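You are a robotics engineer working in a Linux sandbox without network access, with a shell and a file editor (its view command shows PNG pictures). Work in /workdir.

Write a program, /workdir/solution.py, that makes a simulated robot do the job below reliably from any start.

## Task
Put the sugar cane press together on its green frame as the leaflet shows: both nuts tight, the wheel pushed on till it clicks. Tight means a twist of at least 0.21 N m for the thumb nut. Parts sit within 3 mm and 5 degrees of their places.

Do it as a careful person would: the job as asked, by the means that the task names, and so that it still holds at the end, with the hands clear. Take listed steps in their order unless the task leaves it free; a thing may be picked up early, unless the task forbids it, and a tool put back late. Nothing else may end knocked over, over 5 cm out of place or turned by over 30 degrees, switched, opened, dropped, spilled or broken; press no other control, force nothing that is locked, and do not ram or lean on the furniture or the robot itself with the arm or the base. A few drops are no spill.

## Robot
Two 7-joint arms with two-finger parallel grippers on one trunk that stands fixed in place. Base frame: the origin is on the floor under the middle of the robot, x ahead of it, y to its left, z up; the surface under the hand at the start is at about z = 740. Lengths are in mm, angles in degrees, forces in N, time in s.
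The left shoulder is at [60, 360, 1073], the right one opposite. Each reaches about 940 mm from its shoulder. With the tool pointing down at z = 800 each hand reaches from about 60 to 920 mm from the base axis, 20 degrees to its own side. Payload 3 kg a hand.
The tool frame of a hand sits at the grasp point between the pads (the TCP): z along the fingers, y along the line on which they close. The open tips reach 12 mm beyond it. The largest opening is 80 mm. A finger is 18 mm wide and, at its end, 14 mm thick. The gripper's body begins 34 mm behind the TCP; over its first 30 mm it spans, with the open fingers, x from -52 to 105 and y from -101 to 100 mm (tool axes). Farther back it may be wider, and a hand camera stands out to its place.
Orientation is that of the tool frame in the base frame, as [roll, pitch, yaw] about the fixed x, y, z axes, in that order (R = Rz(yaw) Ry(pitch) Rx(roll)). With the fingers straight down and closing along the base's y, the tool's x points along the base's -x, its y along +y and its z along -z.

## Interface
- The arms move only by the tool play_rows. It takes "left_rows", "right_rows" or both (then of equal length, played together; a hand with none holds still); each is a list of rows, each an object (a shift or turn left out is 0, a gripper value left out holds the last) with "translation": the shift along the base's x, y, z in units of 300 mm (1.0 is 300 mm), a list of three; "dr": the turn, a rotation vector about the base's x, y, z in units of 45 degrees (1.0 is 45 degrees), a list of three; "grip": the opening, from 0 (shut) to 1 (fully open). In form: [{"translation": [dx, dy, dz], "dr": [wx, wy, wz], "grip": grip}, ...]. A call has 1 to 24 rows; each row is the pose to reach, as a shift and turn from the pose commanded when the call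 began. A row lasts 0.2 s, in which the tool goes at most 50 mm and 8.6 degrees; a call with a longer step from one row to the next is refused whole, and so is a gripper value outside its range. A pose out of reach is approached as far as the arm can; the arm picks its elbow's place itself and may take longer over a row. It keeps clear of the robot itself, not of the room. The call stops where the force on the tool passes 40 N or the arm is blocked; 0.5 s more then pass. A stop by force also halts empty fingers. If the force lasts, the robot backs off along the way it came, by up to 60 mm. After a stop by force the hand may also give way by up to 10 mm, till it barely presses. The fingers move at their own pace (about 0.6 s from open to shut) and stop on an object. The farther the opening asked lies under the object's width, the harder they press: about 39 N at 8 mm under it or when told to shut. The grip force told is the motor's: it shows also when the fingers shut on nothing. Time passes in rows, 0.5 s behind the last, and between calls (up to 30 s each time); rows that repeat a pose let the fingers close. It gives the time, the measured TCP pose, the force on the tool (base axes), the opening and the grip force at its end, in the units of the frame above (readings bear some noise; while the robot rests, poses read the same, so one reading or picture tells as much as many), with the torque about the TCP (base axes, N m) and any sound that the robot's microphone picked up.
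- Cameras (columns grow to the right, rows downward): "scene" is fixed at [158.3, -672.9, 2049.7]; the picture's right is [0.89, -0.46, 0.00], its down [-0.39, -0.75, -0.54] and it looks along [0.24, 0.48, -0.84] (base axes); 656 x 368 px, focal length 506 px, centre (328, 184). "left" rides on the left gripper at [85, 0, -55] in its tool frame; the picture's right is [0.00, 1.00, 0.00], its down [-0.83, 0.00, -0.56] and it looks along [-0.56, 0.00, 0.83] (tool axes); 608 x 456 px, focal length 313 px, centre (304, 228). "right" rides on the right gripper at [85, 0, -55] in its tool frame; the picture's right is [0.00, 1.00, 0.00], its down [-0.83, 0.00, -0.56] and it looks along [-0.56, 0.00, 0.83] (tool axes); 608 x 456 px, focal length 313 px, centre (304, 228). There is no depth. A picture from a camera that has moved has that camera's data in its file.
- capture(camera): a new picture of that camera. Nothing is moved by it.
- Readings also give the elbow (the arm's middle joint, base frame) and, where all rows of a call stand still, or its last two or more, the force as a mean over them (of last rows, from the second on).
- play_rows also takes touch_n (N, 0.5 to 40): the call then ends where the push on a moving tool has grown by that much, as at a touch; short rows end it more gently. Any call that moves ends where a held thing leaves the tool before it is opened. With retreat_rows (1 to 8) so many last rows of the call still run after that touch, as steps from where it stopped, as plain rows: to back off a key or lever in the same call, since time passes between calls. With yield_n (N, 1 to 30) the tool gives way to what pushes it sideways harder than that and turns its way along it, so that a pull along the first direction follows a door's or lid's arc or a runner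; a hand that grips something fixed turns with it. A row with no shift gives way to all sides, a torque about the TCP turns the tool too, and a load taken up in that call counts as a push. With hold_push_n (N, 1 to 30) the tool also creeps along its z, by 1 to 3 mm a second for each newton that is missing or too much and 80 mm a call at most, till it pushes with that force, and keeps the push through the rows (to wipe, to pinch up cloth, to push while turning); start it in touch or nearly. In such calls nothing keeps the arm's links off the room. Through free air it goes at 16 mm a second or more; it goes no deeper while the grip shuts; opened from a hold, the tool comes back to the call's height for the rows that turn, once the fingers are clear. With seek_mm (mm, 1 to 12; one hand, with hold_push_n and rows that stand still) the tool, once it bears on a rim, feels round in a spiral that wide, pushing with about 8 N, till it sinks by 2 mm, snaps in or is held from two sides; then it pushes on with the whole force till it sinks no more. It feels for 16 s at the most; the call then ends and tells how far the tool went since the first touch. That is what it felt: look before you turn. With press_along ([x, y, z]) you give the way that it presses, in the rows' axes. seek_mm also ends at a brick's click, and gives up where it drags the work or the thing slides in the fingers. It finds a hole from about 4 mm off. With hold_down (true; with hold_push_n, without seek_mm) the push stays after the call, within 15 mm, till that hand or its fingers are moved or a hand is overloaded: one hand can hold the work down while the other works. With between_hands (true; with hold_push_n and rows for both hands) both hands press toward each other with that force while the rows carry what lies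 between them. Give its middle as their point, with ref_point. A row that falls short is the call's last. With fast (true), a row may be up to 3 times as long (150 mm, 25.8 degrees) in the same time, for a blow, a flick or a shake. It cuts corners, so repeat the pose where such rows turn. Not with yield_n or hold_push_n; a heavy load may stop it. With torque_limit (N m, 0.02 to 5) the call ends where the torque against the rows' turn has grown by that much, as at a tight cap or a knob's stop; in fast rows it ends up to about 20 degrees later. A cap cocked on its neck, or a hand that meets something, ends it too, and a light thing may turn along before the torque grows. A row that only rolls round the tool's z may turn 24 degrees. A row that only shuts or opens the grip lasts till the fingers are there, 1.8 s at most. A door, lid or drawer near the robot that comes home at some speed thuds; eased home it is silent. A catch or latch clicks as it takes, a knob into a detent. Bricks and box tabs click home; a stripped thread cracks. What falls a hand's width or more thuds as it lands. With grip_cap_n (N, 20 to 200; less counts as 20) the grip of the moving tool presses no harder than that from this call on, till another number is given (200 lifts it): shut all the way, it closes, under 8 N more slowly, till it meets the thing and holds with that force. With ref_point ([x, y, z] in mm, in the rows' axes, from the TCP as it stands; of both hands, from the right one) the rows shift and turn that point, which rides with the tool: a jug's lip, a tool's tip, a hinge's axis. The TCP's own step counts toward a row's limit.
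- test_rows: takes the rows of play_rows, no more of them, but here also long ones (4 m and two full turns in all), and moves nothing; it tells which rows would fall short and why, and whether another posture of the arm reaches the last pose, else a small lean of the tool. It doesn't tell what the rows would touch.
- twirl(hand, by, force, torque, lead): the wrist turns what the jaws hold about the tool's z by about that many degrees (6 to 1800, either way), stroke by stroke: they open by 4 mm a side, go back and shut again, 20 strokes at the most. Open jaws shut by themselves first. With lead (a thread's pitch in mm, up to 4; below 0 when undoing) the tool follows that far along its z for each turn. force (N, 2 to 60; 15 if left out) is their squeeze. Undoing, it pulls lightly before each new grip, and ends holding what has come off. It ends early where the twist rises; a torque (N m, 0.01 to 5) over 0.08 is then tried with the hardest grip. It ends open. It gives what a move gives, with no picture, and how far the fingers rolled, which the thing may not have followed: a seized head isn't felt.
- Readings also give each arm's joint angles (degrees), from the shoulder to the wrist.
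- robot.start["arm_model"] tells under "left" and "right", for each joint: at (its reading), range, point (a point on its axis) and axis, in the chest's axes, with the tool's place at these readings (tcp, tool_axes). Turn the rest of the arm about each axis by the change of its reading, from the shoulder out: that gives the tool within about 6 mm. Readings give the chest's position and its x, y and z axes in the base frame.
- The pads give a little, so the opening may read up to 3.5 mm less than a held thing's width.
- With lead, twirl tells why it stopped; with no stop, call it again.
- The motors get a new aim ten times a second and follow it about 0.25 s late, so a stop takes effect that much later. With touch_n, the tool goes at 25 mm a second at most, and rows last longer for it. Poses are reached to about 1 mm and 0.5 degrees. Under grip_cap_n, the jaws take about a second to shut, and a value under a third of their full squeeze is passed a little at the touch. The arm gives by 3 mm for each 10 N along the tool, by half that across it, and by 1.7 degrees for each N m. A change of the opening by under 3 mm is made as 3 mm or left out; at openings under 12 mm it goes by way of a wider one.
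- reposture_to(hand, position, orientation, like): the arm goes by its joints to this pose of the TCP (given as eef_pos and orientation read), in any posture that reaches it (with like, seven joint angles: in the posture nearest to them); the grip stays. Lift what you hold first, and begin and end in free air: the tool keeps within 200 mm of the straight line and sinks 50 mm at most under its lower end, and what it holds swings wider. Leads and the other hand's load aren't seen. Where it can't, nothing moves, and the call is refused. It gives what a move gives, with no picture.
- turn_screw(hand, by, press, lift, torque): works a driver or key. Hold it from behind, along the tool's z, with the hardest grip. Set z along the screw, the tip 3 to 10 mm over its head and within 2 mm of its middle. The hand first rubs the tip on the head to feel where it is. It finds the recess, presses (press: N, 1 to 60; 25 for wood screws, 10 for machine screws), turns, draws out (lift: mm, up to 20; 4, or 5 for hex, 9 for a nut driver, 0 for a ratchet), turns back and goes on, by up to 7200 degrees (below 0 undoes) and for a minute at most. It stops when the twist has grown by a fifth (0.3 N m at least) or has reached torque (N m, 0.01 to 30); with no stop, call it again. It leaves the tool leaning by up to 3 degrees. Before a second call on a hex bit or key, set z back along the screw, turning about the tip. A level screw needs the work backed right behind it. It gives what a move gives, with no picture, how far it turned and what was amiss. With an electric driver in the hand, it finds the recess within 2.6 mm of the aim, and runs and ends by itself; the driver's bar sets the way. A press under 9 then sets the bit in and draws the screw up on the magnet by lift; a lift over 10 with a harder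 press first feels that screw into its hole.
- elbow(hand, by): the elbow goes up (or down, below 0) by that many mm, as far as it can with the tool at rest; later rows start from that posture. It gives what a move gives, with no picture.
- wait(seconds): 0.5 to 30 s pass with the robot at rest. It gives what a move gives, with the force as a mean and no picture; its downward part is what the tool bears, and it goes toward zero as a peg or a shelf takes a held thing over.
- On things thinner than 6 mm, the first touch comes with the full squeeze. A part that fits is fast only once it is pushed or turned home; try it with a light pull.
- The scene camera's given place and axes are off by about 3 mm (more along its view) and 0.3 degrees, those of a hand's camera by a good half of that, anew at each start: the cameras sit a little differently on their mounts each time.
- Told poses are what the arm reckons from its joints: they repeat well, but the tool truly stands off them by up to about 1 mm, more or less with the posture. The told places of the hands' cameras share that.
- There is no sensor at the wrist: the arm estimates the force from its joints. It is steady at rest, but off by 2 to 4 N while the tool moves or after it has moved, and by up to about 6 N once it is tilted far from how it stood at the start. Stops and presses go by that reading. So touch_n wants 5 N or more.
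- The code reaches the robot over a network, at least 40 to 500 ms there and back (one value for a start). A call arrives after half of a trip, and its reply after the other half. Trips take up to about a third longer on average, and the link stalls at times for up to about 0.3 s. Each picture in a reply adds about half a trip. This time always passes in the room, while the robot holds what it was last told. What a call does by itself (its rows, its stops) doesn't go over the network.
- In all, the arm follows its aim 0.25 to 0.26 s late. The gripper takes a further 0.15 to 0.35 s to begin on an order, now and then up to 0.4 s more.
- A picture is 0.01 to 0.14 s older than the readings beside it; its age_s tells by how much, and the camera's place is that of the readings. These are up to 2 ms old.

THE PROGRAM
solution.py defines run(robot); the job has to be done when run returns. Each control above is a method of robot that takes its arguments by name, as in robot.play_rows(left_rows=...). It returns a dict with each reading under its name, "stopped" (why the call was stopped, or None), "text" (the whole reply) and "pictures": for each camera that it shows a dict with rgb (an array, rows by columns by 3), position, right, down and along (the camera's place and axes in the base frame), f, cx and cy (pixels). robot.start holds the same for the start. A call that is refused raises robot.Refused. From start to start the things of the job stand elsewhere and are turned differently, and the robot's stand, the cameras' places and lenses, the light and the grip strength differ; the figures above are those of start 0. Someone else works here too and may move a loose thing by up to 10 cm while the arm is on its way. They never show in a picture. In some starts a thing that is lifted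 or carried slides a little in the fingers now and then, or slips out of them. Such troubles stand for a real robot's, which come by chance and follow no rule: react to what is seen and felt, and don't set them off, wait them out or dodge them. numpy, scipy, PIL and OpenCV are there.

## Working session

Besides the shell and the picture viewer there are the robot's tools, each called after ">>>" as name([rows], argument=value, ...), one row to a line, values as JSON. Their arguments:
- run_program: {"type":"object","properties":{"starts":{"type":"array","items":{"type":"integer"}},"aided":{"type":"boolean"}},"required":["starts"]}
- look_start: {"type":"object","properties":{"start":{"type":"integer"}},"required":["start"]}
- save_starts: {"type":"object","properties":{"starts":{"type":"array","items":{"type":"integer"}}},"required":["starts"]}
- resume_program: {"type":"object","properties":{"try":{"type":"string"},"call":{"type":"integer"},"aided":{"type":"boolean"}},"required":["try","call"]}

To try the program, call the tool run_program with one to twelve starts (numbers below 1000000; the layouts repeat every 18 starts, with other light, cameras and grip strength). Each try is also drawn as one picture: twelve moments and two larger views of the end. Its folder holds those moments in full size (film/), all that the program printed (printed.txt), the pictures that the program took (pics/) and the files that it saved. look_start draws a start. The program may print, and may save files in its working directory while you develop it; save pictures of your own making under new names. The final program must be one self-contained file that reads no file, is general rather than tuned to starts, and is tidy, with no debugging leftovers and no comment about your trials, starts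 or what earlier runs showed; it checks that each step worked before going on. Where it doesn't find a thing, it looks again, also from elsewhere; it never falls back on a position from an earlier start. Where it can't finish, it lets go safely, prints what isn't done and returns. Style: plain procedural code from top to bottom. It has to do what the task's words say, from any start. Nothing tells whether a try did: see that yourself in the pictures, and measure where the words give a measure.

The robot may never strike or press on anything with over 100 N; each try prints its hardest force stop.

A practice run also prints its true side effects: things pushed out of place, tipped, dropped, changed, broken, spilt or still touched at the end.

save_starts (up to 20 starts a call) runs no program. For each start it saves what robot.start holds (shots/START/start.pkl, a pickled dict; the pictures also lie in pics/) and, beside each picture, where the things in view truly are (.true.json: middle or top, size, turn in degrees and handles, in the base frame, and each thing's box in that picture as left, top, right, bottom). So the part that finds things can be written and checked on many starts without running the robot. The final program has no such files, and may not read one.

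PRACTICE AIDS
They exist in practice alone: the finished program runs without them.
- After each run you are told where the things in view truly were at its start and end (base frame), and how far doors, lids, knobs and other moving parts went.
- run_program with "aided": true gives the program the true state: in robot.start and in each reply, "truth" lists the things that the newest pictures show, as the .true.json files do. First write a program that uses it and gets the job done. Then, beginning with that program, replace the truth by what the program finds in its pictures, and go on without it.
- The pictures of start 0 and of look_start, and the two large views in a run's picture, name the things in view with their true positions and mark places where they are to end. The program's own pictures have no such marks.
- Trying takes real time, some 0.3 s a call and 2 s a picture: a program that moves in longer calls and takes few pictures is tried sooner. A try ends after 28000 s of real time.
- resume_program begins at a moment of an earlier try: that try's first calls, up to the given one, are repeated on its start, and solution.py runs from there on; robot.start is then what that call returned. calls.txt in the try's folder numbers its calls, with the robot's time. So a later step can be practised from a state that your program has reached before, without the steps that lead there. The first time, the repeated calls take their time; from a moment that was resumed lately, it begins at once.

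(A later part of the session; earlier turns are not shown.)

```bash
cd /workdir && cat src/10_geometry.py src/25_kinds.py src/35_search.py
```

```text
"""Puts the sugar cane press together on its frame, in the order of the leaflet.

The frame and the parts are found by fitting models of their edges to the hands' pictures. For each step a hand, a grip and a
clear way are chosen; the part is looked at before the grip, in the fingers and in its seat. A step that goes wrong raises a
Setback: the robot then looks again and makes a new plan. Lengths are in mm, angles in degrees.
"""
import functools
import itertools

import cv2
import numpy as np
from scipy.spatial import ConvexHull, cKDTree
from scipy.spatial.transform import Rotation


# ---------------------------------------------------------------- poses (4 x 4 matrices, mm and degrees)

def shift(x=0.0, y=0.0, z=0.0):
    pose = np.eye(4)
    pose[:3, 3] = x, y, z
    return pose


def turn(x=0.0, y=0.0, z=0.0):
    """The turn by the rotation vector (x, y, z)."""
    pose = np.eye(4)
    pose[:3, :3] = cv2.Rodrigues(np.radians([x, y, z]).astype(float))[0]
    return pose


def inverse(pose):
    back = np.eye(4)
    back[:3, :3] = pose[:3, :3].T
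    back[:3, 3] = -pose[:3, :3].T @ pose[:3, 3]
    return back


def apply(pose, points):
    return np.asarray(points, float) @ pose[:3, :3].T + pose[:3, 3]


def turn_vector(pose):
    return Rotation.from_matrix(pose[:3, :3]).as_rotvec(degrees=True)


def apart(a, b):
    """How far two poses are apart: (mm, degrees)."""
    return np.linalg.norm(a[:3, 3] - b[:3, 3]), np.linalg.norm(turn_vector(inverse(a) @ b))


def close(pose, wanted):
    off, askew = apart(pose, wanted)
    return off < 3 and askew < 5


def unit(vectors):
    return vectors / (np.linalg.norm(vectors, axis=-1, keepdims=True) + 1e-12)


# ---------------------------------------------------------------- shapes: unions of convex solids

def box(xs, ys, zs):
    return np.array(list(itertools.product(xs, ys, zs)), float)


def lathe(profile, axis=2, at=(0, 0, 0), sides=24):
    """Corner points of a convex turned solid; the profile lists (radius, place along the axis)."""
    angles = np.arange(sides) * 2 * np.pi / sides
    rings = [np.c_[r * np.cos(angles), r * np.sin(angles), np.full(sides, h)] for r, h in profile]
    return np.roll(np.vstack(rings), axis + 1, axis=1) + at


def rounded(half_x, half_y, radius, z):
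    """Corner points of a level rectangle with rounded corners."""
    arc = lathe([(radius, z)], sides=16)
    return np.vstack([arc + (sx * (half_x - radius), sy * (half_y - radius), 0) for sx in (1, -1) for sy in (1, -1)])


def rings(profile, axis=2, at=(0, 0, 0), count=20):
    """Edge samples round the inner corners of a turned profile, which has the material on its left."""
    out, up, rows = lathe([(1, 0)], axis, sides=count), np.eye(3)[axis], []
    normals = [out * dh - up * dr for dr, dh in unit(np.diff(profile, axis=0))]
    for (r, h), before, after in zip(profile[1:], normals, normals[1:]):
        rows.append(np.hstack([out * r + up * h + at, np.cross(up, out), before, after]))
    return np.vstack(rows)


def hole(radius, height, facing=1, **place):
    """Edge samples of a hole's rim on a face."""
    return rings([(radius + 1, height), (radius, height), (radius, height - facing)][::facing], **place)


def planes_of(points):
    planes = ConvexHull(points).equations
    return planes[np.unique(planes.round(4) + 0.0, axis=0, return_index=True)[1]]


def depth_in(solids, points):
    """For each point, how deep it lies in the solid that it is deepest in (below 0: outside all)."""
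    return np.max([-(points @ s[:, :3].T + s[:, 3]).max(1) for s in solids], axis=0)


def hull_edges(points, spacing):
    """Samples of a convex solid's edges, as rows of point, tangent and the normals of the two faces."""
    hull = ConvexHull(points)
    normals, rows = hull.equations[:, :3], []
    for i, neighbours in enumerate(hull.neighbors):
        for k, j in enumerate(neighbours):
            if j > i and normals[i] @ normals[j] < 0.9999:
                a, b = points[np.delete(hull.simplices[i], k)]
                count = max(1, round(np.linalg.norm(b - a) / spacing))
                along = (np.arange(count)[:, None] + 0.5) / count
                rows.append(np.hstack([a + along * (b - a), np.tile(np.r_[unit(b - a), normals[i], normals[j]], (count, 1))]))
    return np.vstack(rows)


def hull_skin(points, spacing):
    """Points spread over a convex solid's faces."""
    patches = []
    for corners in points[ConvexHull(points).simplices]:
        count = int(np.ptp(corners, axis=0).max() / spacing * 1.5) + 1
        u, v = np.triu_indices(count + 1)
        patches.append(np.c_[u, v - u, count - v] / count @ corners)
    skin = np.vstack(patches)
    return skin[np.unique((skin / spacing).round(), axis=0, return_index=True)[1]]


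def shape(pieces, spacing, marks=(), bare=()):
    """A thing's model: convex solids, points on their skin, and samples of the edges that a camera can see.
    marks are further edges, bare are further solids whose own edges don't show."""
    solids = [planes_of(p) for p in [*pieces, *bare]]
    edges = np.vstack([np.empty((0, 12))] + [hull_edges(p, spacing) for p in pieces])
    point, first, second = edges[:, :3], edges[:, 6:9], edges[:, 9:]
    keep = depth_in(solids, point + 0.1 * unit(first + second)) < 0.05
    for face, other in ((first, second), (second, first)):
        onward = point + 0.4 * unit(other - face * (face * other).sum(1, keepdims=True))
        keep &= (depth_in(solids, onward - 0.02 * face) < 0) | (depth_in(solids, onward + 0.02 * face) > 0)
    edges = np.vstack([edges[keep], *marks])
    skin = np.vstack([hull_skin(p, 1.4 * spacing) for p in [*pieces, *bare]])
    skin = skin[depth_in(solids, skin) < 0.1]
    corners = np.vstack([*pieces, *bare])
    corners = corners[ConvexHull(corners).vertices]
    middle = (corners.min(0) + corners.max(0)) / 2
    return dict(pieces=[*pieces, *bare], solids=solids, edges=edges, corners=corners, skin=np.vstack([skin, corners]),
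                middle=middle, radius=np.linalg.norm(corners - middle, axis=1).max())


def thinned(rows, count):
    """At most so many of the rows, evenly picked."""
    return rows[np.unique(np.arange(count) * len(rows) // count)] if len(rows) else rows


def resting(model, tip=np.eye(4), height=0.0):
    """The pose of a thing that is tipped like this and lies on the table (or so far above it), over the origin."""
    x, y, _ = apply(tip, model["middle"])
    return shift(-x, -y, height - apply(tip, model["corners"])[:, 2].min()) @ tip


def kind(model, colour, alike=(), tips=(), lies=((np.eye(4), 0),), play=0.5, accent=None, faces_robot=False):
    """alike: the turns that leave it looking the same. lies: how it usually lies, as (tip, height over the table);
    tips: how it may lie after a fall. play: how many degrees and mm it may be off such a pose.
    accent: a second colour and the places that have it."""
    rests = [resting(model, *lie) for lie in lies]
    sizes = [ConvexHull(piece).area for piece in model["pieces"]]
    places = np.vstack([thinned(hull_skin(0.6 * piece + 0.4 * piece.mean(0), 3), 1 + int(60 * size / sum(sizes)))
                        for piece, size in zip(model["pieces"], sizes)])
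    if accent:
        places = places[np.linalg.norm(places - accent[1].mean(0), axis=1) > 22]
    return dict(model=model, colour=colour, paint=[(colour, places)] + [accent] * bool(accent), alike=[np.eye(4), *alike],
                rests=rests, falls=rests + [resting(model, tip) for tip in tips], play=play, faces_robot=faces_robot)


def headings(what, rest, step):
    """The headings, so many degrees apart, that tell a thing lying like this from itself."""
    return np.arange(0, 360 / sum(rest[2, :3] @ same[:3, :3] @ rest[2, :3] > 0.99 for same in what["alike"]), step)


def catalogue():
    half, gear = turn(z=180), lathe([(19, 105)], 1, sides=12)
    over = shift(z=24) @ turn(x=180) @ shift(z=-24)
    down, up = turn(y=-90), turn(y=90)
    guard_lies = [(down, 0), (up, 0), (np.eye(4), 0), (turn(y=20) @ down, 0), (turn(x=18) @ down, 0), (up, 25),
                  (turn(y=15) @ up, 0), (turn(x=15) @ up, 0), (np.eye(4), 10)]
    on_rest, rolled = [(np.eye(4), 10)], [turn(y=a) for a in range(15, 360, 15)]
    return {
        "frame": kind(frame_shape(), "green", faces_robot=True),
        "leaflet": kind(leaflet_shape(), "pale", faces_robot=True),
        "rest": kind(rest_shape(), "wood", alike=[half]),
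        "stand": kind(stand_shape(), "wood", alike=[half]),
        "pan": kind(pan_shape(), "pale", [half], [turn(x=180)]),
        "strainer": kind(strainer_shape(), "pale", [half], [turn(y=160)]),
        "plain roller": kind(roller_shape(81), "pale", rolled, [np.eye(4)], on_rest, accent=("brass", gear)),
        "drive roller": kind(roller_shape(85, [[(4, -106), (6, -103), (6, -85)]]), "pale", rolled, [np.eye(4)], on_rest,
                             accent=("dark", gear)),
        "bronze bearing": kind(bearing_shape(48, 6, 42), "brass", [half, over, half @ over], [turn(y=90), turn(x=90)]),
        "nylon bearing": kind(bearing_shape(29, 9, 29), "pale", [half], [turn(y=90), turn(x=90), turn(x=180)]),
        "guard": kind(guard_shape(), "red", alike=[turn(x=180)], lies=guard_lies, tips=[turn(x=90)], play=12),
        "top plate": kind(plate_shape(), "green", [half], [turn(x=180), turn(y=147)]),
        "nut": kind(nut_shape(), "brass", [turn(z=a) for a in range(30, 360, 30)], [turn(x=180), turn(x=90)]),
        "wheel": kind(wheel_shape(), "red", tips=[turn(y=158)], accent=("wood", lathe([(5, 45), (5, 60)], at=(70, 0, 0), sides=6))),
    }


KINDS = catalogue()


# ---------------------------------------------------------------- finding things on the table

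RELIEF_CELL = 4.0


def ramp(values, low, high):
    return ((values - low) / (high - low)).clip(0, 1)


def colour_maps(view, bare):
    """Maps of the materials' colours, judged against the table's, which is the commonest one of the bare pixels."""
    logs = np.log(cv2.GaussianBlur(view["rgb"].astype(np.float32), (0, 0), 1.0) + 6)
    tint = np.dstack([logs[..., 0] - logs[..., 1], logs[..., 2] - logs[..., 1]])
    bare = bare if bare.mean() > 0.05 else view["blind"] == 0
    tints, lights = tint[bare][::13], logs[bare][::13].mean(1)
    table = np.median(tints, axis=0)
    for width in (0.05, 0.04, 0.03, 0.03):
        weights = np.exp(-((tints - table) ** 2).sum(1) / width ** 2) + 1e-12
        table = weights @ tints / weights.sum()
    warm, blue = np.moveaxis(tint - table, 2, 0)
    light = logs.mean(2) - weights @ lights / weights.sum()
    red, green, yellow = ramp(warm, 0.3, 0.5) * ramp(blue, -0.4, -0.2), ramp(-warm, 0.15, 0.3), ramp(-blue, 0.25, 0.5)
    plain, glare = (1 - red) * (1 - green), ramp(view["rgb"][..., 1].astype(np.float32), 235, 250)
    return dict(red=red, green=green, brass=np.maximum(yellow * plain, 0.6 * glare),
                wood=ramp(warm, 0.06, 0.14) * (1 - red) * ramp(blue, -0.7, -0.45),
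                pale=ramp(blue, 0.02, 0.08) * plain, dark=ramp(-light, 0.3, 0.7) * plain * (1 - yellow))


def edge_directions(view):
    across, down = (cv2.Sobel(view["tone"], cv2.CV_32F, dx, 1 - dx) / 4 for dx in (1, 0))
    xx, yy, xy = (across ** 2).sum(2), (down ** 2).sum(2), (across * down).sum(2)
    return np.dstack([xx - yy, 2 * xy]) / (xx + yy + 20 ** 2)[..., None]


def models_of(things):
    return [(KINDS[thing["kind"]]["model"], thing["pose"]) for thing in things]


def unexplained(view, known, table):
    """The view, with maps of its colours, its edges, and the pixels on the table that neither fingers nor known things cover."""
    top = box(*(np.linspace(low, high, 30) for low, high in zip(table["low"], table["high"])), (table["z"],))
    covered = view["blind"] | 1 - silhouette(view, [top[apply(inverse(view["pose"]), top)[:, 2] > 30]], np.eye(4), 0)
    for model, pose in models_of(known):
        if in_front(view, model, pose):
            covered |= silhouette(view, model["pieces"], pose, 2)
    return dict(view, free=(1 - covered).astype(np.float32), colours=colour_maps(view, covered == 0), directions=edge_directions(view))


def in_front(view, model, pose):
    return apply(inverse(view["pose"]) @ pose, model["middle"])[2] > model["radius"] / 2


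def without_known_edges(view, known):
    """The view, blind along the edges of the known things."""
    blind, models = view["blind"].copy(), models_of(known)
    for k, (model, pose) in enumerate(models):
        if in_front(view, model, pose):
            points, tangents = visible_edges(model, pose, view, models[:k] + models[k + 1:])
            ends = np.stack([project(view, apply(pose, points + side * 1.5 * tangents)) for side in BOTH], axis=1)
            cv2.polylines(blind, list(ends.round().astype(np.int32)), False, 1, 2)
    return dict(view, blind=blind)


def with_relief(table, known):
    """The table, with a map of how high these things stand on it."""
    size = (np.subtract(table["high"], table["low"]) / RELIEF_CELL).astype(int)
    heights = np.zeros(size[::-1], np.float32)
    for model, pose in models_of(known):
        points = apply(pose, model["skin"])
        columns, rows = ((points[:, :2] - table["low"]) / RELIEF_CELL).round().astype(int).clip(0, size - 1).T
        np.maximum.at(heights, (rows, columns), points[:, 2] - table["z"])
    return dict(table, relief=cv2.morphologyEx(heights, cv2.MORPH_CLOSE, np.ones((3, 3))))


def ground(table, points):
    """The height of the table's relief under points, which are given as rows x columns x 3."""
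    return table["z"] + sample(table["relief"], (points[..., :2] - table["low"]) / RELIEF_CELL)


def shown_by(views, point):
    """The views that have this point in an uncovered part of the picture, the nearest first."""
    good = [v for v in views if sample(v["free"], project(v, point)[None, None] + [[(0, 0), (8, 0), (-8, 0), (0, 8), (0, -8)]],
                                       cv2.BORDER_CONSTANT).max() > 0]
    return sorted(good, key=lambda v: np.linalg.norm(v["pose"][:3, 3] - point))


def likely_spots(what, views, table, count):
    """The places on the table that have most of this kind's colour about them."""
    model = what["model"]
    xs, ys = (np.arange(low + 15, high - 15, 4.0) for low, high in zip(table["low"], table["high"]))
    plane = np.dstack(np.meshgrid(xs, ys, indexing="ij"))
    plane = np.dstack([plane, ground(table, plane) + min(apply(what["rests"][0], model["middle"])[2], 30)])
    total = sum(sample(np.dstack([v["colours"][what["colour"]] * v["free"], v["free"]]), project(v, plane), cv2.BORDER_CONSTANT)
                for v in views) + np.zeros(plane[..., :2].shape, np.float32)
    near, around = (cv2.GaussianBlur(total[..., 0] / (total[..., 1] + 0.3), (0, 0), min(model["radius"], 110) / k) for k in (12, 4))
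    merit = near - around * (model["radius"] < 40)
    spots = []
    while len(spots) < count and merit.max() > 0.05:
        i, j = np.unravel_index(merit.argmax(), merit.shape)
        spots.append(plane[i, j])
        merit[np.linalg.norm(plane - plane[i, j], axis=2) < min(0.8 * model["radius"], 65)] = 0
    return spots


def scan_offsets(model):
    step, count = np.clip(model["radius"] / 10, 2.5, 10), max(6, int(model["radius"] / 17))
    return np.arange(-count, count + 1) * step


def scan(what, views, spot, table, rests):
    """Tries the ways that the thing can lie, at all headings, round about the spot. Gives the poses, the best first."""
    model, steps = dict(what["model"], edges=thinned(what["model"]["edges"], 400)), scan_offsets(what["model"])
    grid, turn_step, maps, found = box(steps, steps, (0,)), np.clip(700 / model["radius"], 3, 15), [], []
    for view in views:
        blur = 0.5 * (steps[1] - steps[0]) * view["f"] / np.linalg.norm(view["pose"][:3, 3] - spot)
        directions = cv2.GaussianBlur(view["directions"] * view["free"][..., None], (0, 0), blur) * max(1, blur / 1.3)
        maps.append([np.dstack([directions, view["free"]])]
                    + [np.dstack([view["colours"][colour] * view["free"], view["free"]]) for colour, _ in what["paint"]])
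    for rest in rests:
        tries = []
        for yaw in np.arange(-30, 31, turn_step) if what["faces_robot"] else headings(what, rest, turn_step):
            pose = shift(spot[0], spot[1], table["z"]) @ turn(z=yaw) @ rest
            skin = apply(pose, thinned(model["skin"], 40)) + grid[:, None]
            offsets = np.c_[grid[:, :2], np.sort(ground(table, skin) - skin[..., 2])[:, -4].clip(0)]
            sums = np.zeros((len(maps[0]), len(offsets), 2))
            for view, (edge_map, *paint_maps) in zip(views, maps):
                points, tangents = (thinned(rows, 90) for rows in visible_edges(model, shift(*np.median(offsets, 0)) @ pose, view))
                if len(points):
                    along = unit(project(view, apply(pose, points + tangents)) - project(view, apply(pose, points)))
                    seen = sample(edge_map, project(view, apply(pose, points) + offsets[:, None]), cv2.BORDER_CONSTANT)
                    agree = seen[..., 0] * (along[:, 1] ** 2 - along[:, 0] ** 2) - seen[..., 1] * 2 * along[:, 0] * along[:, 1]
                    sums[0] += np.c_[agree.mean(1), seen[..., 2].mean(1)]
                for k, (paint_map, (_, places)) in enumerate(zip(paint_maps, what["paint"])):
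                    sums[k + 1] += sample(paint_map, project(view, apply(pose, places) + offsets[:, None]), cv2.BORDER_CONSTANT).mean(1)
            means = sums[..., 0] / (sums[..., 1] + 0.3)
            merit = means[0] + 0.5 * means[1:].mean(0)
            tries.append((merit.max(), shift(*offsets[merit.argmax()]) @ pose))
        found += sorted(tries, key=lambda entry: -entry[0])[:3 if len(rests) < 12 else 1]
    return [pose for _, pose in sorted(found, key=lambda entry: -entry[0])]


def colour_share(what, pose, views):
    """How well the colours that the views show at this pose agree with the kind's (0 to 1)."""
    shares = []
    for colour, places in what["paint"]:
        total = sum(sample(np.dstack([v["colours"][colour] * v["free"], v["free"]]), project(v, apply(pose, places))[None],
                           cv2.BORDER_CONSTANT)[0].mean(0) for v in views)
        shares.append(total[0] / (total[1] + 0.1))
    return min(shares)


def lying_freedom(play, off):
    """How far a thing that lies on the table may be off its pose, along and about the base's axes."""
    return np.array([off, off, play, play, play, off])


def offer_for(name, pose, share, views):
    """A pose that has been fitted for a thing of this kind, with its merit by edges and colours."""
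    return dict(kind=name, pose=pose, merit=share * ramp(colour_share(KINDS[name], pose, views), 0.1, 0.5), seated=False, fallen=False)


def offers_at(name, spot, views, known, table, rests, play):
    """The likeliest ways in which a thing of this kind may lie near the spot."""
    what, near = KINDS[name], shown_by(views, spot)[:3]
    model = dict(what["model"], edges=thinned(what["model"]["edges"], 900))
    reaches = (8, 6, 4, 3, 2, 1.5) if model["radius"] > 40 else (3, 3, 2, 1.5)
    return [offer_for(name, *fit(model, pose, near, lying_freedom(play, 10), reaches, models_of(known)), near)
            for pose in (scan(what, near, spot, table, rests)[:min(3 * len(rests), 20)] if near else [])]


def offers_about(offer, views, known, off):
    """Fits to more views, which begin at this offer and so many mm and degrees off it."""
    model, near = KINDS[offer["kind"]]["model"], shown_by(views, offer["pose"][:3, 3])[:5]
    guesses = [shift(x, y) @ turn(z=yaw) for x, y, yaw in box(*[np.unique((-off, 0, off))] * 3)]
    reaches = (6, 4, 3, 2, 1.5) if off else (3, 2, 1.5)
    fits = [fit(model, offer["pose"], near, lying_freedom(10, 10), reaches, models_of(known), None, guess) for guess in guesses]
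    return [offer_for(offer["kind"], pose, share, near) for pose, share in fits if share]


def search(names, views, known, table):
    """Looks all over the table for things of these kinds, one for each name, lying as usual. Gives those that it finds."""
    views, table, offers = [unexplained(view, known, table) for view in views], with_relief(table, []), []
    for name in sorted(set(names)):
        for spot in likely_spots(KINDS[name], views, table, len(names) + 3):
            offers += offers_at(name, spot, views, known, table, KINDS[name]["rests"], KINDS[name]["play"])
    found, wanted = [], list(names)
    for offer in sorted(offers, key=lambda offer: -offer["merit"]):
        if offer["merit"] > 0.3 and offer["kind"] in wanted and not any(overlap(offer, other, -1) for other in found + known):
            wanted.remove(offer["kind"])
            found.append(offer)
    return found + (search(wanted, views, known + found, table) if found and wanted else [])


def any_lies(what):
    """Poses with every side of the thing upward, about 20 degrees apart."""
    ups = []
    for tilt in range(0, 181, 20):
        for yaw in np.linspace(0, 360, 1 + int(18 * np.sin(np.radians(tilt))), endpoint=False):
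            tip = turn(x=tilt) @ turn(z=yaw)
            if all(up[2, :3] @ same[:3, :3] @ tip[2, :3] < 0.975 for up in ups for same in what["alike"]):
                ups.append(tip)
    return [resting(what["model"], tip) for tip in ups]


def rummage(name, views, known, table, lost_at, least_merit):
    """Looks for a fallen part, which may lie in any way and on other things, though not on the steep leaflet. Gives it, if it finds it."""
    leaflet, supports = ([thing for thing in known if (thing["kind"] == "leaflet") == steep] for steep in (True, False))
    what, flat, heaped = KINDS[name], with_relief(table, []), with_relief(table, supports)
    same_colour = [thing for thing in supports if KINDS[thing["kind"]]["colour"] == what["colour"]]
    spots = [(spot, surface) for covers, surface in ((known, flat), (same_colour + leaflet, heaped))
             for spot in likely_spots(what, [unexplained(view, covers, table) for view in views], surface, 3)]
    steps = np.arange(-4, 5) * scan_offsets(what["model"])[-1] * 2
    tiles = np.array([tile + lost_at for tile in box(steps, steps, (0,)) if np.linalg.norm(tile) < 150])
    tiles[:, 2] = ground(with_relief(table, same_colour), tiles[None])[0]
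    spots += [(tile, heaped) for tile in tiles if tile[2] > table["z"] + 3 or np.allclose(tile[:2], lost_at[:2])]
    views, best = [unexplained(without_known_edges(view, known), leaflet, table) for view in views], []
    for rests, count in ((what["falls"], len(spots)), (any_lies(what), 3)):
        merits = []
        for spot, surface in spots[:count]:
            offers = [credited(offer, views, known, heaped) for offer in offers_at(name, spot, views, known, surface, rests, 10)]
            merits.append(max([offer["merit"] for offer in offers], default=0))
            best += offers
        if max(merits) > 0.6:
            break
        spots = [spots[k] for k in np.argsort(merits)[::-1]]
    best = [credited(other, views, known, heaped) for offer in leading(best, 12) for other in offers_about(offer, views, known, 0)]
    for count in (2, 1):
        best += [credited(other, views, known, heaped) for offer in leading(best, count) for other in offers_about(offer, views, known, 4)]
    return [offer for offer in leading(best, 1) if offer["merit"] > least_merit]


def leading(offers, count):
    """The best offers that are worth a closer look and differ from one another."""
    kept = []
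    for offer in sorted(offers, key=lambda offer: -offer["merit"]):
        if offer["merit"] > 0.2 and len(kept) < count and not any(close(offer["pose"] @ same, other["pose"])
                                                                  for other in kept for same in KINDS[offer["kind"]]["alike"]):
            kept.append(offer)
    return kept


def credited(thing, views, known, table):
    """An offer for a fallen part, its merit cut to what can be believed: to nothing if the part would float or be inside
    something, to less if it would lie otherwise than usual, above all askew, or if little of it would show."""
    what, pose = KINDS[thing["kind"]], thing["pose"]
    model = what["model"]
    skin = apply(pose, model["skin"])
    sunk, afloat = table["z"] - skin[:, 2].min(), (skin[:, 2] - ground(table, skin[None])[0]).min()
    if sunk > 8 or afloat > 6 or any(overlap(thing, other, 1.5) for other in known):
        return dict(thing, merit=0.0)
    usual, steady = (ramp(max(lie[2, :3] @ same[:3, :3] @ pose[2, :3] for lie in what[lies] for same in what["alike"]), 0.94, 0.985)
                     for lies in ("rests", "falls"))
    shown = sum(sight(model, pose, view, models_of(known)) for view in shown_by(views, apply(pose, model["middle"]))[:3])
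    belief = (0.85 + 0.08 * steady + 0.07 * usual) * (1 - max(sunk - 3, 0) / 25) * ramp(np.float64(shown), 0.4, 1.5)
    return dict(thing, pose=shift(z=max(sunk - 1, 0)) @ pose, merit=thing["merit"] * belief, fallen=True)


def sight(model, pose, view, others):
    """The share that the view shows of those of the model's edges that face it."""
    everywhere = dict(view, f=view["f"] / 20, blind=0 * view["blind"])
    return in_front(view, model, pose) and len(visible_edges(model, pose, view, others)[0]) / (len(visible_edges(model, pose, everywhere)[0]) + 1)


def overlap(one, other, depth):
    """Whether two things would be in one another, deeper than so many mm."""
    (model, pose), (other_model, other_pose) = sorted(models_of([one, other]), key=lambda entry: entry[0]["radius"])
    if depth < 0 and {one["kind"], other["kind"]} <= {"pan", "strainer"}:
        return np.linalg.norm(pose[:2, 3] - other_pose[:2, 3]) < 60
    points = apply(inverse(other_pose) @ pose, thinned(model["skin"], 300))
    return np.mean(depth_in(other_model["solids"], points) > depth) > 0.15
```

```bash
cd /workdir && cat src/55_plan.py src/90_run.py
```

```text
# ---------------------------------------------------------------- choosing hands, grips and postures

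BACK_OFFS = (110, 50)
LIFT = [35 * Z]
AWKWARD = 7.5


def stations(cell, thing, places, stops, ways, skews=(0 * X,)):
    """The ways in which a hand can hold the thing at one of these places (pose, cost), by one of these grips.
    Open, it comes or leaves along its fingers; shut, it comes or leaves by the stops, which are shifts in the base frame."""
    what, others = KINDS[thing["kind"]], [other for other in cell["things"] if other is not thing]
    room, offers, around = room_of(cell, others), [], []
    lifts = [shift(*lift) for leg in zip(stops, [*stops[1:], 0.1 * stops[-1]]) for lift in marks_between(*leg, 30)]
    for place, _ in places:
        near = room["tree"].query_ball_point(place[:3, 3], what["model"]["radius"] + 220)
        around.append(dict(room, points=room["points"][near]))
    for grip, skew in itertools.product({grip["number"]: grip for grip in ways}.values(), skews):
        openings = grip["openings"][:1 if skew.any() else None]
        shut, opened = hand_blocks(grip["width"]), [hand_blocks(opening) for opening, _ in openings]
        for ((place, cost), near), same in itertools.product(zip(places, around), what["alike"]):
            tool = place @ same @ grip["pose"] @ turn(*skew)
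            if tool[2, 2] > 0.1 or hand_gaps(near, opened[-1], [tool], 1)[0] < 0.5:
                continue
            gap = hand_gaps(near, shut, lifts @ tool, 10).min()
            path, best = [tool @ shift(z=-back) for back in (0, 20, 50)], (np.inf, 0)
            for blocks, (opening, own_gap) in zip(opened, openings):
                if gap > 0.5 and 3 / own_gap + 4 / gap < best[0]:
                    least = min(gap, hand_gaps(near, blocks, path, 10).min())
                    best = min(best, (3 / own_gap + 4 / least if least > 0.5 else np.inf, opening), key=lambda entry: entry[0])
            if best[0] < np.inf:
                roomy = hand_gaps(near, opened[0], [tool @ shift(z=-back) for back in (70, 90, 110)], 5).min() > 3
                offers += [dict(thing=thing, grip=grip, place=place, same=same, tool=tool, opening=best[1], back=back,
                                cost=cost + grip["cost"] / 2 + np.abs(skew).sum() / 5 + best[0] + 50 / back) for back in BACK_OFFS[not roomy:]]
    offers = sorted(offers, key=lambda offer: offer["cost"])
    return [station for arm in cell["arms"].values()
            for station in reachable(room_of(cell, others, [at_home(other_arm(cell, arm))]), arm, offers, stops[0])]


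def reachable(room, arm, offers, lift):
    """Those of the first offers that this arm can reach, with its postures when backed off and when lifted; if none, of the next."""
    if not offers:
        return []
    offers, more = offers[:500], offers[500:1500]
    tools = np.array([offer["tool"] for offer in offers])
    postures, costs = postures_for(room, arm, tools)
    costs += (-arm["side"] * tools[:, 1, 3]).clip(0) / 250
    backs = np.array([shift(z=-offer["back"]) for offer in offers])
    ends = [solve_arm(arm, moved, postures, 12, 100) for moved in (tools @ backs, shift(*lift) @ tools)]
    costs += sum(posture_costs(room, arm, *end) for end in ends) / 4
    costs += [2 * arm["failures"].count((offer["thing"]["kind"], offer["grip"]["number"])) for offer in offers]
    return [dict(offer, arm=arm, cost=offer["cost"] + cost, backed=backed, lifted=lifted)
            for offer, cost, backed, lifted in zip(offers, costs, ends[0][0], ends[1][0]) if cost < np.inf] or reachable(room, arm, more, lift)


def pick_stations(cell, thing):
    """The ways to pick the thing up; if there is no easy one, also by its spare grips and with the hand askew."""
    what, places = KINDS[thing["kind"]], [(thing["pose"], 0)]
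    found = stations(cell, thing, places, LIFT, what["grips"] + (what["spare"] if thing["fallen"] else []))
    if min([station["cost"] for station in found], default=np.inf) > AWKWARD:
        found += stations(cell, thing, places, LIFT, what["grips"] + what["spare"], what["skews"])
    return found


def seat_stations(cell, thing, seat, ways=None):
    what, seat = KINDS[thing["kind"]], cell["frame"]["pose"] @ seat
    return stations(cell, thing, [(seat @ let, cost) for let, cost in what["lets"]], what["stops"] @ seat[:3, :3].T,
                    [grip for grip in ways or what["grips"] if grip["seats"]])


def cheapest(found):
    """The cheapest station for each hand and grip, the best first."""
    best = {}
    for station in sorted(found, key=lambda station: station["cost"]):
        best.setdefault((station["arm"]["hand"], station["grip"]["number"]), station)
    return best


def best_plan(plans):
    return min(filter(None, plans), key=lambda plan: plan["cost"], default=None)


def direct_plan(picks, puts):
    """The best pick and put by the same hand and grip, if there is one."""
    puts = cheapest(puts)
    pairs = [(pick, puts[key]) for key, pick in cheapest(picks).items() if key in puts]
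    return best_plan(dict(pick=pick, put=put, cost=pick["cost"] + put["cost"] + np.abs(pick["lifted"] - put["lifted"])[2:6].sum() / 150)
                     for pick, put in pairs)


def handover_plan(cell, picks, puts):
    """The best pick by one hand and put by the other, with the way in which they meet, if there is one."""
    pairs = [(pick, put) for pick in cheapest(picks).values() for put in cheapest(puts).values() if pick["arm"] is not put["arm"]]
    plans = []
    for pick, put in sorted(pairs, key=lambda pair: pair[0]["cost"] + pair[1]["cost"])[:150]:
        giver = np.vstack([hand_skin(opening) for opening in (pick["grip"]["width"], pick["opening"])])
        for same in KINDS[pick["thing"]["kind"]]["alike"]:
            between = inverse(pick["grip"]["pose"]) @ inverse(pick["same"]) @ same @ put["grip"]["pose"]
            path = [between @ shift(z=-back) for back in (0, 25, 60)] + [shift(z=back) @ between for back in (25, 60)]
            gap = block_gaps(hand_blocks(put["grip"]["openings"][0][0]), path, giver, 15).min()
            meeting = gap > 3 and meeting_for(cell, pick, put["arm"], between)
            if meeting:
                plans.append(dict(pick=pick, put=put, meeting=meeting, cost=pick["cost"] + put["cost"] + meeting["cost"] + 12 / gap + 4))
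        if len(plans) >= 4:
            break
    return best_plan(plans)


def meeting_for(cell, pick, taker, between):
    """Where two hands can meet, as low as may be, if the taker's tool stands like this to the giver's."""
    thing, giver = pick["thing"], pick["arm"]
    left, right = (Z, between[:3, 2])[::giver["side"]]
    across = unit(right - left + 1e-3 * X)
    up = unit(np.cross(np.cross(across, -left - right + 1e-3 * (X + Y)), across))
    level = np.eye(4)
    level[:3, :3] = np.cross(across, up), across, up
    spots = apply(cell["frame"]["pose"], box((-160, -20, 120), (-320, -210, 0, 210, 320), (130, 200, 270, 340)))
    gives = np.array([shift(*spot) @ turn(*angles) @ level for spot in spots for angles in box((0, 30, -30), (0, -35), (0,))])
    room = room_of(cell, [other for other in cell["things"] if other is not thing])
    blocks = [(tool @ shift(z=-back) @ pose, half) for tool in (np.eye(4), between) for back in (0, 90) for pose, half in hand_blocks(50)[4:]]
    gives = gives[hand_gaps(room, blocks + part_blocks(KINDS[thing["kind"]]["model"], inverse(pick["grip"]["pose"])), gives, 30) > 25]
    if not len(gives):
        return None
    (give, give_costs), (take, take_costs) = postures_for(room, giver, gives), postures_for(room, taker, gives @ between)
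    (ones, radii), (others, _) = arm_balls(giver, give), arm_balls(taker, take)
    gaps = (np.linalg.norm(ones[:, :, None] - others[:, None], axis=3) - radii - radii[:, None]).min((1, 2))
    backed, reached = solve_arm(taker, gives @ between @ shift(z=-BACK_OFFS[0]), take, 12, 100)
    detours = np.linalg.norm(gives[:, :2, 3] - thing["pose"][:2, 3], axis=1) / 250 + (gives[:, 2, 3] - cell["table"]["z"]) / 50
    costs = give_costs + take_costs + posture_costs(room, taker, backed, reached) / 4 + 60 / gaps.clip(25) + detours
    k = np.where(gaps > 25, costs, np.inf).argmin()
    return dict(cost=costs[k], give=give[k], backed=backed[k], between=between) if gaps[k] > 25 and costs[k] < np.inf else None


def free_places(cell, thing, rest):
    """Places on the table, away from the press, where the thing could be put down lying like this: (pose, cost)."""
    what, frame = KINDS[thing["kind"]], cell["frame"]["pose"]
    flat = cKDTree(room_of(cell, [other for other in cell["things"] if other is not thing])["points"][:, :2])
    local = box(np.arange(-220, 260, 15), np.arange(-480, 530, 15), (0,))
    spots, span = apply(frame, local), np.linalg.norm(apply(rest, what["model"]["corners"])[:, :2], axis=1).max()
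    free = np.minimum(flat.query(spots[:, :2])[0], spots[:, 0] - cell["table"]["low"][0] - 15) - span
    costs = 40 / free.clip(8, 70) + np.linalg.norm(spots - thing["pose"][:3, 3], axis=1) / 400
    costs[(free < 8) | ((np.abs(local[:, 1] - 10) < 190) & (local[:, 0] > -140))] = np.inf
    for spot in cell["keep_free"]:
        costs[np.linalg.norm(spots - spot, axis=1) < 130 + span] = np.inf
    places = []
    while len(places) < 5 * len(headings(what, rest, 45)) and costs.min() < np.inf:
        spot = spots[costs.argmin()]
        places += [(shift(*spot) @ turn(z=yaw) @ rest, costs.min()) for yaw in headings(what, rest, 45)]
        costs[np.linalg.norm(spots - spot, axis=1) < 130] = np.inf
    return places


def free_cradles(cell, roller):
    """The places on the rollers' rest that nothing lies in: (pose, cost)."""
    room = room_of(cell, [other for other in cell["things"] if other is not roller and other["kind"] != "rest"])
    cradles = [rest["pose"] @ turn(z=yaw) @ shift(x, 0, 36) for rest in cell["things"] if rest["kind"] == "rest"
               for yaw in (0, 180) for x in (39, -39)]
    return [(pose, -5) for pose in cradles if room["tree"].query(apply(pose, KINDS[roller["kind"]]["model"]["skin"]))[0].min() > 5]


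def places_for(cell, thing):
    """Lists of places where the part may be put down, one list for each way in which it may lie there: as it usually does;
    the guard on either face; a small fallen part also on its side or its head."""
    what = KINDS[thing["kind"]]
    if "roller" in thing["kind"]:
        return [free_cradles(cell, thing) + free_places(cell, thing, resting(what["model"]))]
    if thing["kind"] == "guard":
        return [[(place, cost + more) for lie, more in zip(what["rests"], (0, 3)) for place, cost in free_places(cell, thing, lie)]]
    lies = what["falls"] if thing["fallen"] and what["model"]["radius"] < 40 else what["rests"][:1]
    return [free_places(cell, thing, lie) for lie in lies]


def tipped_up(model, place, slant):
    """The pose of a thing that is tipped up from this place by this turn about its own axes, its lowest corner staying down."""
    before, after = apply(place, model["corners"]), apply(place @ turn(*slant), model["corners"])
    foot = after[:, 2].argmin()
    return shift(*np.r_[before[foot, :2], before[:, 2].min()] - after[foot]) @ place @ turn(*slant)


def put_stations(cell, thing, places, ways):
    """The ways to put the thing down by one of these grips, level or aslant, so that it comes to rest at one of these places."""
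    what, found = KINDS[thing["kind"]], []
    for slant in what["slants"][:None if thing["fallen"] or thing["kind"] == "guard" else 1]:
        lets = [(tipped_up(what["model"], place, slant), cost + 3 * slant.any()) for place, cost in places]
        rests = {id(let): place for (let, _), (place, _) in zip(lets, places)}
        found += [dict(station, rest=rests[id(station["place"])]) for station in stations(cell, thing, lets, LIFT, ways)]
    return found


def park_plan(cell, thing, lies=4):
    """The best way to put the thing down elsewhere, so that it can be taken from there when its turn comes: by a grip that
    fits it, by one from its top that lets it be stood up, or by any. So many of the ways in which it can lie are tried."""
    picks = list(cheapest(pick_stations(cell, thing)).values())[:60 if thing["fallen"] or thing["kind"] == "guard" else 8]
    later, seat = at_its_turn(cell, thing)
    puts = cheapest(seat_stations(later, thing, seat))
    ways, later_ways = [pick["grip"] for pick in picks], [put["grip"] for put in list(puts.values())[:4]]
    from_top = [way for way in KINDS[thing["kind"]]["grips"] + KINDS[thing["kind"]]["spare"] if thing["fallen"] and way["pose"][2, 2] < -0.6]
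    for places in places_for(cell, thing)[:lies] if picks else []:
        onward = [s for s in stations(later, thing, places, LIFT, later_ways) if (s["arm"]["hand"], s["grip"]["number"]) in puts]
        for other_ways in (from_top, ways):
            if not onward or thing["kind"] == "guard":
                onward += [dict(s, cost=s["cost"] + 6) for s in stations(later, thing, places, LIFT, other_ways)]
        places = [(place, cost + min(s["cost"] for s in onward if s["place"] is place))
                  for place, cost in places if any(s["place"] is place for s in onward)]
        plan = direct_plan(picks, put_stations(cell, thing, places, ways))
        if plan:
            return dict(plan, aside=True)
    return None


def ease_at(cell, room, spot):
    """The share of the ways, upright or reaching out, in which an open hand can come down on this spot."""
    tools = np.array([shift(*spot) @ turn(y=-lean) @ turn(z=yaw) @ DOWN for lean in (0, 30) for yaw in range(0, 360, 30)])
    reached = np.min([postures_for(room, arm, tools)[1] for arm in cell["arms"].values()], axis=0) < np.inf
    return np.mean(reached & (hand_gaps(room, hand_blocks(50), tools, 5) > 3))


def pushers(height):
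    """Poses of the shut hand for pushing a thing of this height along X, its fingertips just over the table and just
    short of the origin: (pose, cost)."""
    fingers, found = hand_skin(0)[hand_skin(0)[:, 2] > -34], []
    for yaw, lean, aside in box(range(0, 360, 90), range(-15, 46, 15), (0, 20, -20, 40, -40)):
        tool = turn(y=-lean) @ turn(x=aside) @ turn(z=yaw) @ DOWN
        x, y, z = apply(tool, fingers).T
        offset = -4 - x[z < z.min() + height].max(), -y[z < z.min() + min(height, 15)].mean(), 3 - z.min()
        found.append((shift(*offset) @ tool, (abs(lean - 15) + abs(aside)) / 30 + (yaw % 180 > 0)))
    return found


def tracks_for(cell, thing, room):
    """The straight ways in which the thing can slide on the table to an easier place: (cost, heading, shift), the best first."""
    model, table = KINDS[thing["kind"]]["model"], cell["table"]
    skin, spot = apply(thing["pose"], thinned(model["skin"], 300)), np.r_[apply(thing["pose"], model["middle"])[:2], table["z"] + 20]
    near = [(other["solids"], inverse(pose)) for other, pose in neighbours(cell, thing)
            if np.linalg.norm(apply(pose, other["middle"]) - spot) < other["radius"] + model["radius"] + 150]
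    ease, tracks = ease_at(cell, room, spot), []
    for heading in range(0, 360, 15):
        for length in range(10, 151, 10):
            way = length * turn(z=heading)[:3, 0]
            at_edge = min((skin + way - (*table["low"], 0))[:, :2].min(), ((*table["high"], 0) - skin - way)[:, :2].min()) < 2 + length / 5
            if at_edge or any(depth_in(solids, apply(back, skin + way)).max() > 1.5 - length / 30 for solids, back in near):
                break
            gain = ease_at(cell, room, spot + way) - ease if length % 30 == 0 else 0
            tracks += [(length / 60 - 10 * gain, heading, way)] if gain > 0.1 else []
    return sorted(tracks, key=lambda track: track[0])


def push_plan(cell, thing):
    """The best way to push a part that lies on the table, and doesn't roll, to where the hands get at it better."""
    model, others = KINDS[thing["kind"]]["model"], [other for other in cell["things"] if other is not thing]
    origin = shift(*apply(thing["pose"], model["middle"])[:2], cell["table"]["z"])
    corners = apply(inverse(origin) @ thing["pose"], model["corners"])
    if corners[:, 2].min() > 4 or "roller" in thing["kind"]:
        return None
    room, whole, tools, plans = room_of(cell, others), room_of(cell, cell["things"]), pushers(corners[:, 2].max()), []
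    for cost, heading, way in tracks_for(cell, thing, room):
        behind, offers = origin @ turn(z=heading) @ shift(x=(corners @ unit(way)).min()), []
        for tool, more in ((behind @ tool, more) for tool, more in tools):
            gap = hand_gaps(whole, hand_blocks(0), [tool @ shift(z=-back) for back in (0, 20, 50)], 3).min()
            if gap > 1:
                gap = min(gap, hand_gaps(room, hand_blocks(0), [shift(*mark) @ tool for mark in marks_between(0 * way, way, 15)], 3).min())
            offers += [dict(thing=thing, grip=dict(number=-1 - heading), tool=tool, back=50, cost=cost + more + 4 / gap)] if gap > 1 else []
        plans += [dict(pick=station, put=station, push=way, cost=station["cost"]) for arm in cell["arms"].values()
                  for station in reachable(room_of(cell, others, [at_home(other_arm(cell, arm))]), arm, offers, way)]
        if len({plan["pick"]["grip"]["number"] for plan in plans}) > 2:
            break
    return best_plan(plans)


def at_its_turn(cell, thing):
    """The cell as it will be when this part's turn comes, and the part's seat."""
    earlier = STEPS[:PARTS.index(thing["kind"])]
    things = [other for other in cell["things"] if other is thing or other["kind"] not in dict(earlier)]
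    things += [dict(kind=name, pose=cell["frame"]["pose"] @ seat) for name, seat in earlier]
    return dict(cell, things=things), dict(STEPS)[thing["kind"]]


def seat_plan(cell, things, seat):
    """The best way to get one of these like things into the seat."""
    picks, puts = [pick for thing in things for pick in pick_stations(cell, thing)], seat_stations(cell, things[0], seat)
    return direct_plan(picks, puts) or handover_plan(cell, picks, puts)


def lies_badly(cell, thing):
    """Whether a part lies in the way of the work, or will be hard to get at when its turn comes."""
    x, y, _ = apply(inverse(cell["frame"]["pose"]) @ thing["pose"], KINDS[thing["kind"]]["model"]["skin"]).T
    if ((np.abs(x + 33) < 80) & (np.abs(y) < 70)).any():
        return True
    later, seat = at_its_turn(cell, thing)
    plan = seat_plan(later, [thing], seat)
    return not plan or plan["pick"]["cost"] > AWKWARD or ("meeting" in plan and thing["kind"] != "guard")


def freeing_plan(cell, thing, seat):
    """For a part that can't be fitted from where it lies: the way to move a loose part that keeps the hands from its seat
    or from it, or else to move the part itself."""
    for spot, ways_in in (((cell["frame"]["pose"] @ seat)[:3, 3], lambda room: seat_stations(room, thing, seat)),
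                          (thing["pose"][:3, 3], lambda room: pick_stations(room, thing))):
        near = sorted((other for other in loose_things(cell, PARTS) if other is not thing), key=lambda other: np.linalg.norm(other["pose"][:3, 3] - spot))
        things = cell["things"]
        for blocker in [] if ways_in(cell) else near[:4]:
            things = [other for other in things if other is not blocker]
            if ways_in(dict(cell, things=things)):
                return park_plan(dict(cell, keep_free=[spot]), blocker) or push_plan(cell, blocker) or push_plan(cell, thing)
    return park_plan(cell, thing) or push_plan(cell, thing)


def held_plan(cell, arm, seat=None):
    """The best way to seat the part as the hand now holds it or, without a seat, to put it down: if need be, as it hangs."""
    thing, ways = arm["load"], [dict(arm["grip"], pose=inverse(arm["hold"]))]
    if seat is not None:
        return best_plan(put for put in seat_stations(cell, thing, seat, ways) if put["arm"] is arm)
    hanging = free_places(cell, thing, resting(KINDS[thing["kind"]]["model"], thing["pose"]))
    places = sum(places_for(cell, thing), [(thing["came_from"], 10 * thing["fallen"])] + [(place, cost + 15) for place, cost in hanging])
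    return best_plan(put for put in put_stations(cell, thing, places, ways) if put["arm"] is arm)


# ---------------------------------------------------------------- the job

ATTEMPTS = 14


def set_up(robot):
    start = robot.start
    cell = dict(robot=robot, arms={}, things=[], fallen=set(), clicks=0, doubts=[], keep_free=[],
                table=dict(z=740.0, low=(200, -520), high=(900, 520)))
    for hand, (x, y) in zip(HANDS, ((380, 470), (380, -380))):
        arm = cell["arms"][hand] = read_arm(start, hand)
        arm.update(posture=np.array(start[hand + "_joint angles"]), opening=start[hand + "_gripper_width"], now=told_pose(start, hand),
                   load=None, failures=[], mount_error=find_mount_error([start["pictures"][hand]]))
        arm["home"] = solve_arm(arm, (shift(x, y, 1300) @ DOWN)[None], arm["posture"][None])[0][0]
    return cell


def carry_out(cell, plan, seat=None):
    """Picks a part up and seats it or puts it aside. Grips that fail with the part still at hand are shunned after that."""
    LOGPLAN(cell, plan)  #dbg
    try:
        if "push" in plan:
            return push_aside(cell, plan["pick"], plan["push"])
        pick_up(cell, plan["pick"])
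        if "meeting" in plan:
            hand_over(cell, plan)
        if "aside" in plan:
            put_aside(cell, plan["put"])
        else:
            fit_in(cell, plan["put"], seat)
    except Setback:
        for station in [] if cell["lost"]["kind"] else [plan["pick"], plan["put"]]:
            station["arm"]["failures"].append((station["thing"]["kind"], station["grip"]["number"]))
        raise


def clear_the_way(cell, name):
    """Moves parts of later steps that lie badly to a free place, while they can be got at."""
    for thing in loose_things(cell, set(PARTS) - {name}):
        if "lies_badly" not in thing:
            thing["lies_badly"] = lies_badly(cell, thing)
        plan = thing["lies_badly"] and park_plan(cell, thing)
        if plan:
            carry_out(cell, plan)


def put_down(cell, arm):
    """Puts the held part on a free place; if there is none within reach, straight down."""
    put = held_plan(cell, arm)
    if put:
        return put_aside(cell, put)
    thing = arm["load"]
    slide(cell, arm, shift(z=cell["table"]["z"] - arm["now"][2, 3]) @ arm["now"], 5, touch_n=5)
    let_go(cell, arm, arm["opening"] + 14, 50)
    cell["fallen"].add(thing["kind"])
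    lose(cell, thing, "had to be set down where it was")


def try_step(cell, name, seat, attempt):
    """One try at getting a part into its seat, from whatever state the last try has left."""
    for arm in cell["arms"].values():
        if arm["load"]:
            make_way_for(cell, arm)
            put = arm["load"]["kind"] == name and arm["in_sight"] and attempt % 3 and held_plan(cell, arm, seat)
            if put:
                return fit_in(cell, put, seat)
            put_down(cell, arm)
    if cell["lost"]["kind"] or not loose_things(cell, [name]):
        look_for(cell, cell["lost"]["kind"] or name, attempt)
    for thing in loose_things(cell, {name} - {"nut", "wheel"}):
        if any(close(thing["pose"], cell["frame"]["pose"] @ seat @ same) for same in KINDS[name]["alike"]):
            return thing.update(seated=True)
    clear_the_way(cell, name)
    things = loose_things(cell, [name])
    if not things:
        raise Setback(f"the {name} is not to be seen")
    things = [thing for thing in things if thing["fallen"]] or things
    plan = seat_plan(cell, things, seat)
    righting = things[0]["fallen"] and (not plan or "meeting" in plan) and name != "guard" and park_plan(cell, things[0], 1)
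    if plan and not righting:
        return carry_out(cell, plan, seat)
    plan = righting or freeing_plan(cell, things[0], seat)
    if not plan:
        lose(cell, things[0], "is out of reach")
    carry_out(cell, plan)
    raise Setback(f"the {name} could not be fitted from where it lay")


def do_step(cell, name, seat):
    for attempt in range(ATTEMPTS):
        try:
            try_step(cell, name, seat, attempt)
            return True
        except Exception as setback:
            LOGTRACE(setback)  #dbg
            print(f"Setback: {setback}.")
    return False


def rest_arms(cell):
    """Puts down what the hands still hold, and takes them clear."""
    for arm in arms_in_turn(cell) * 2:
        try:
            if arm["load"]:
                put_down(cell, arm)
            travel(cell, arm, arm["home"])
        except Setback as setback:
            print(f"Setback: {setback}.")


def run(robot):
    cell, steps = set_up(robot), list(STEPS)
    try:
        survey(cell)
        while steps and do_step(cell, *steps[0]):
            steps.pop(0)
    except Setback as setback:
        print(f"Setback: {setback}.")
    rest_arms(cell)
    for doubt in cell["doubts"]:
        print(f"Not sure: {doubt}.")
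    print("Not done: " + ", ".join(name for name, _ in steps) + "." if steps else "All parts of the press are in their places.")
```

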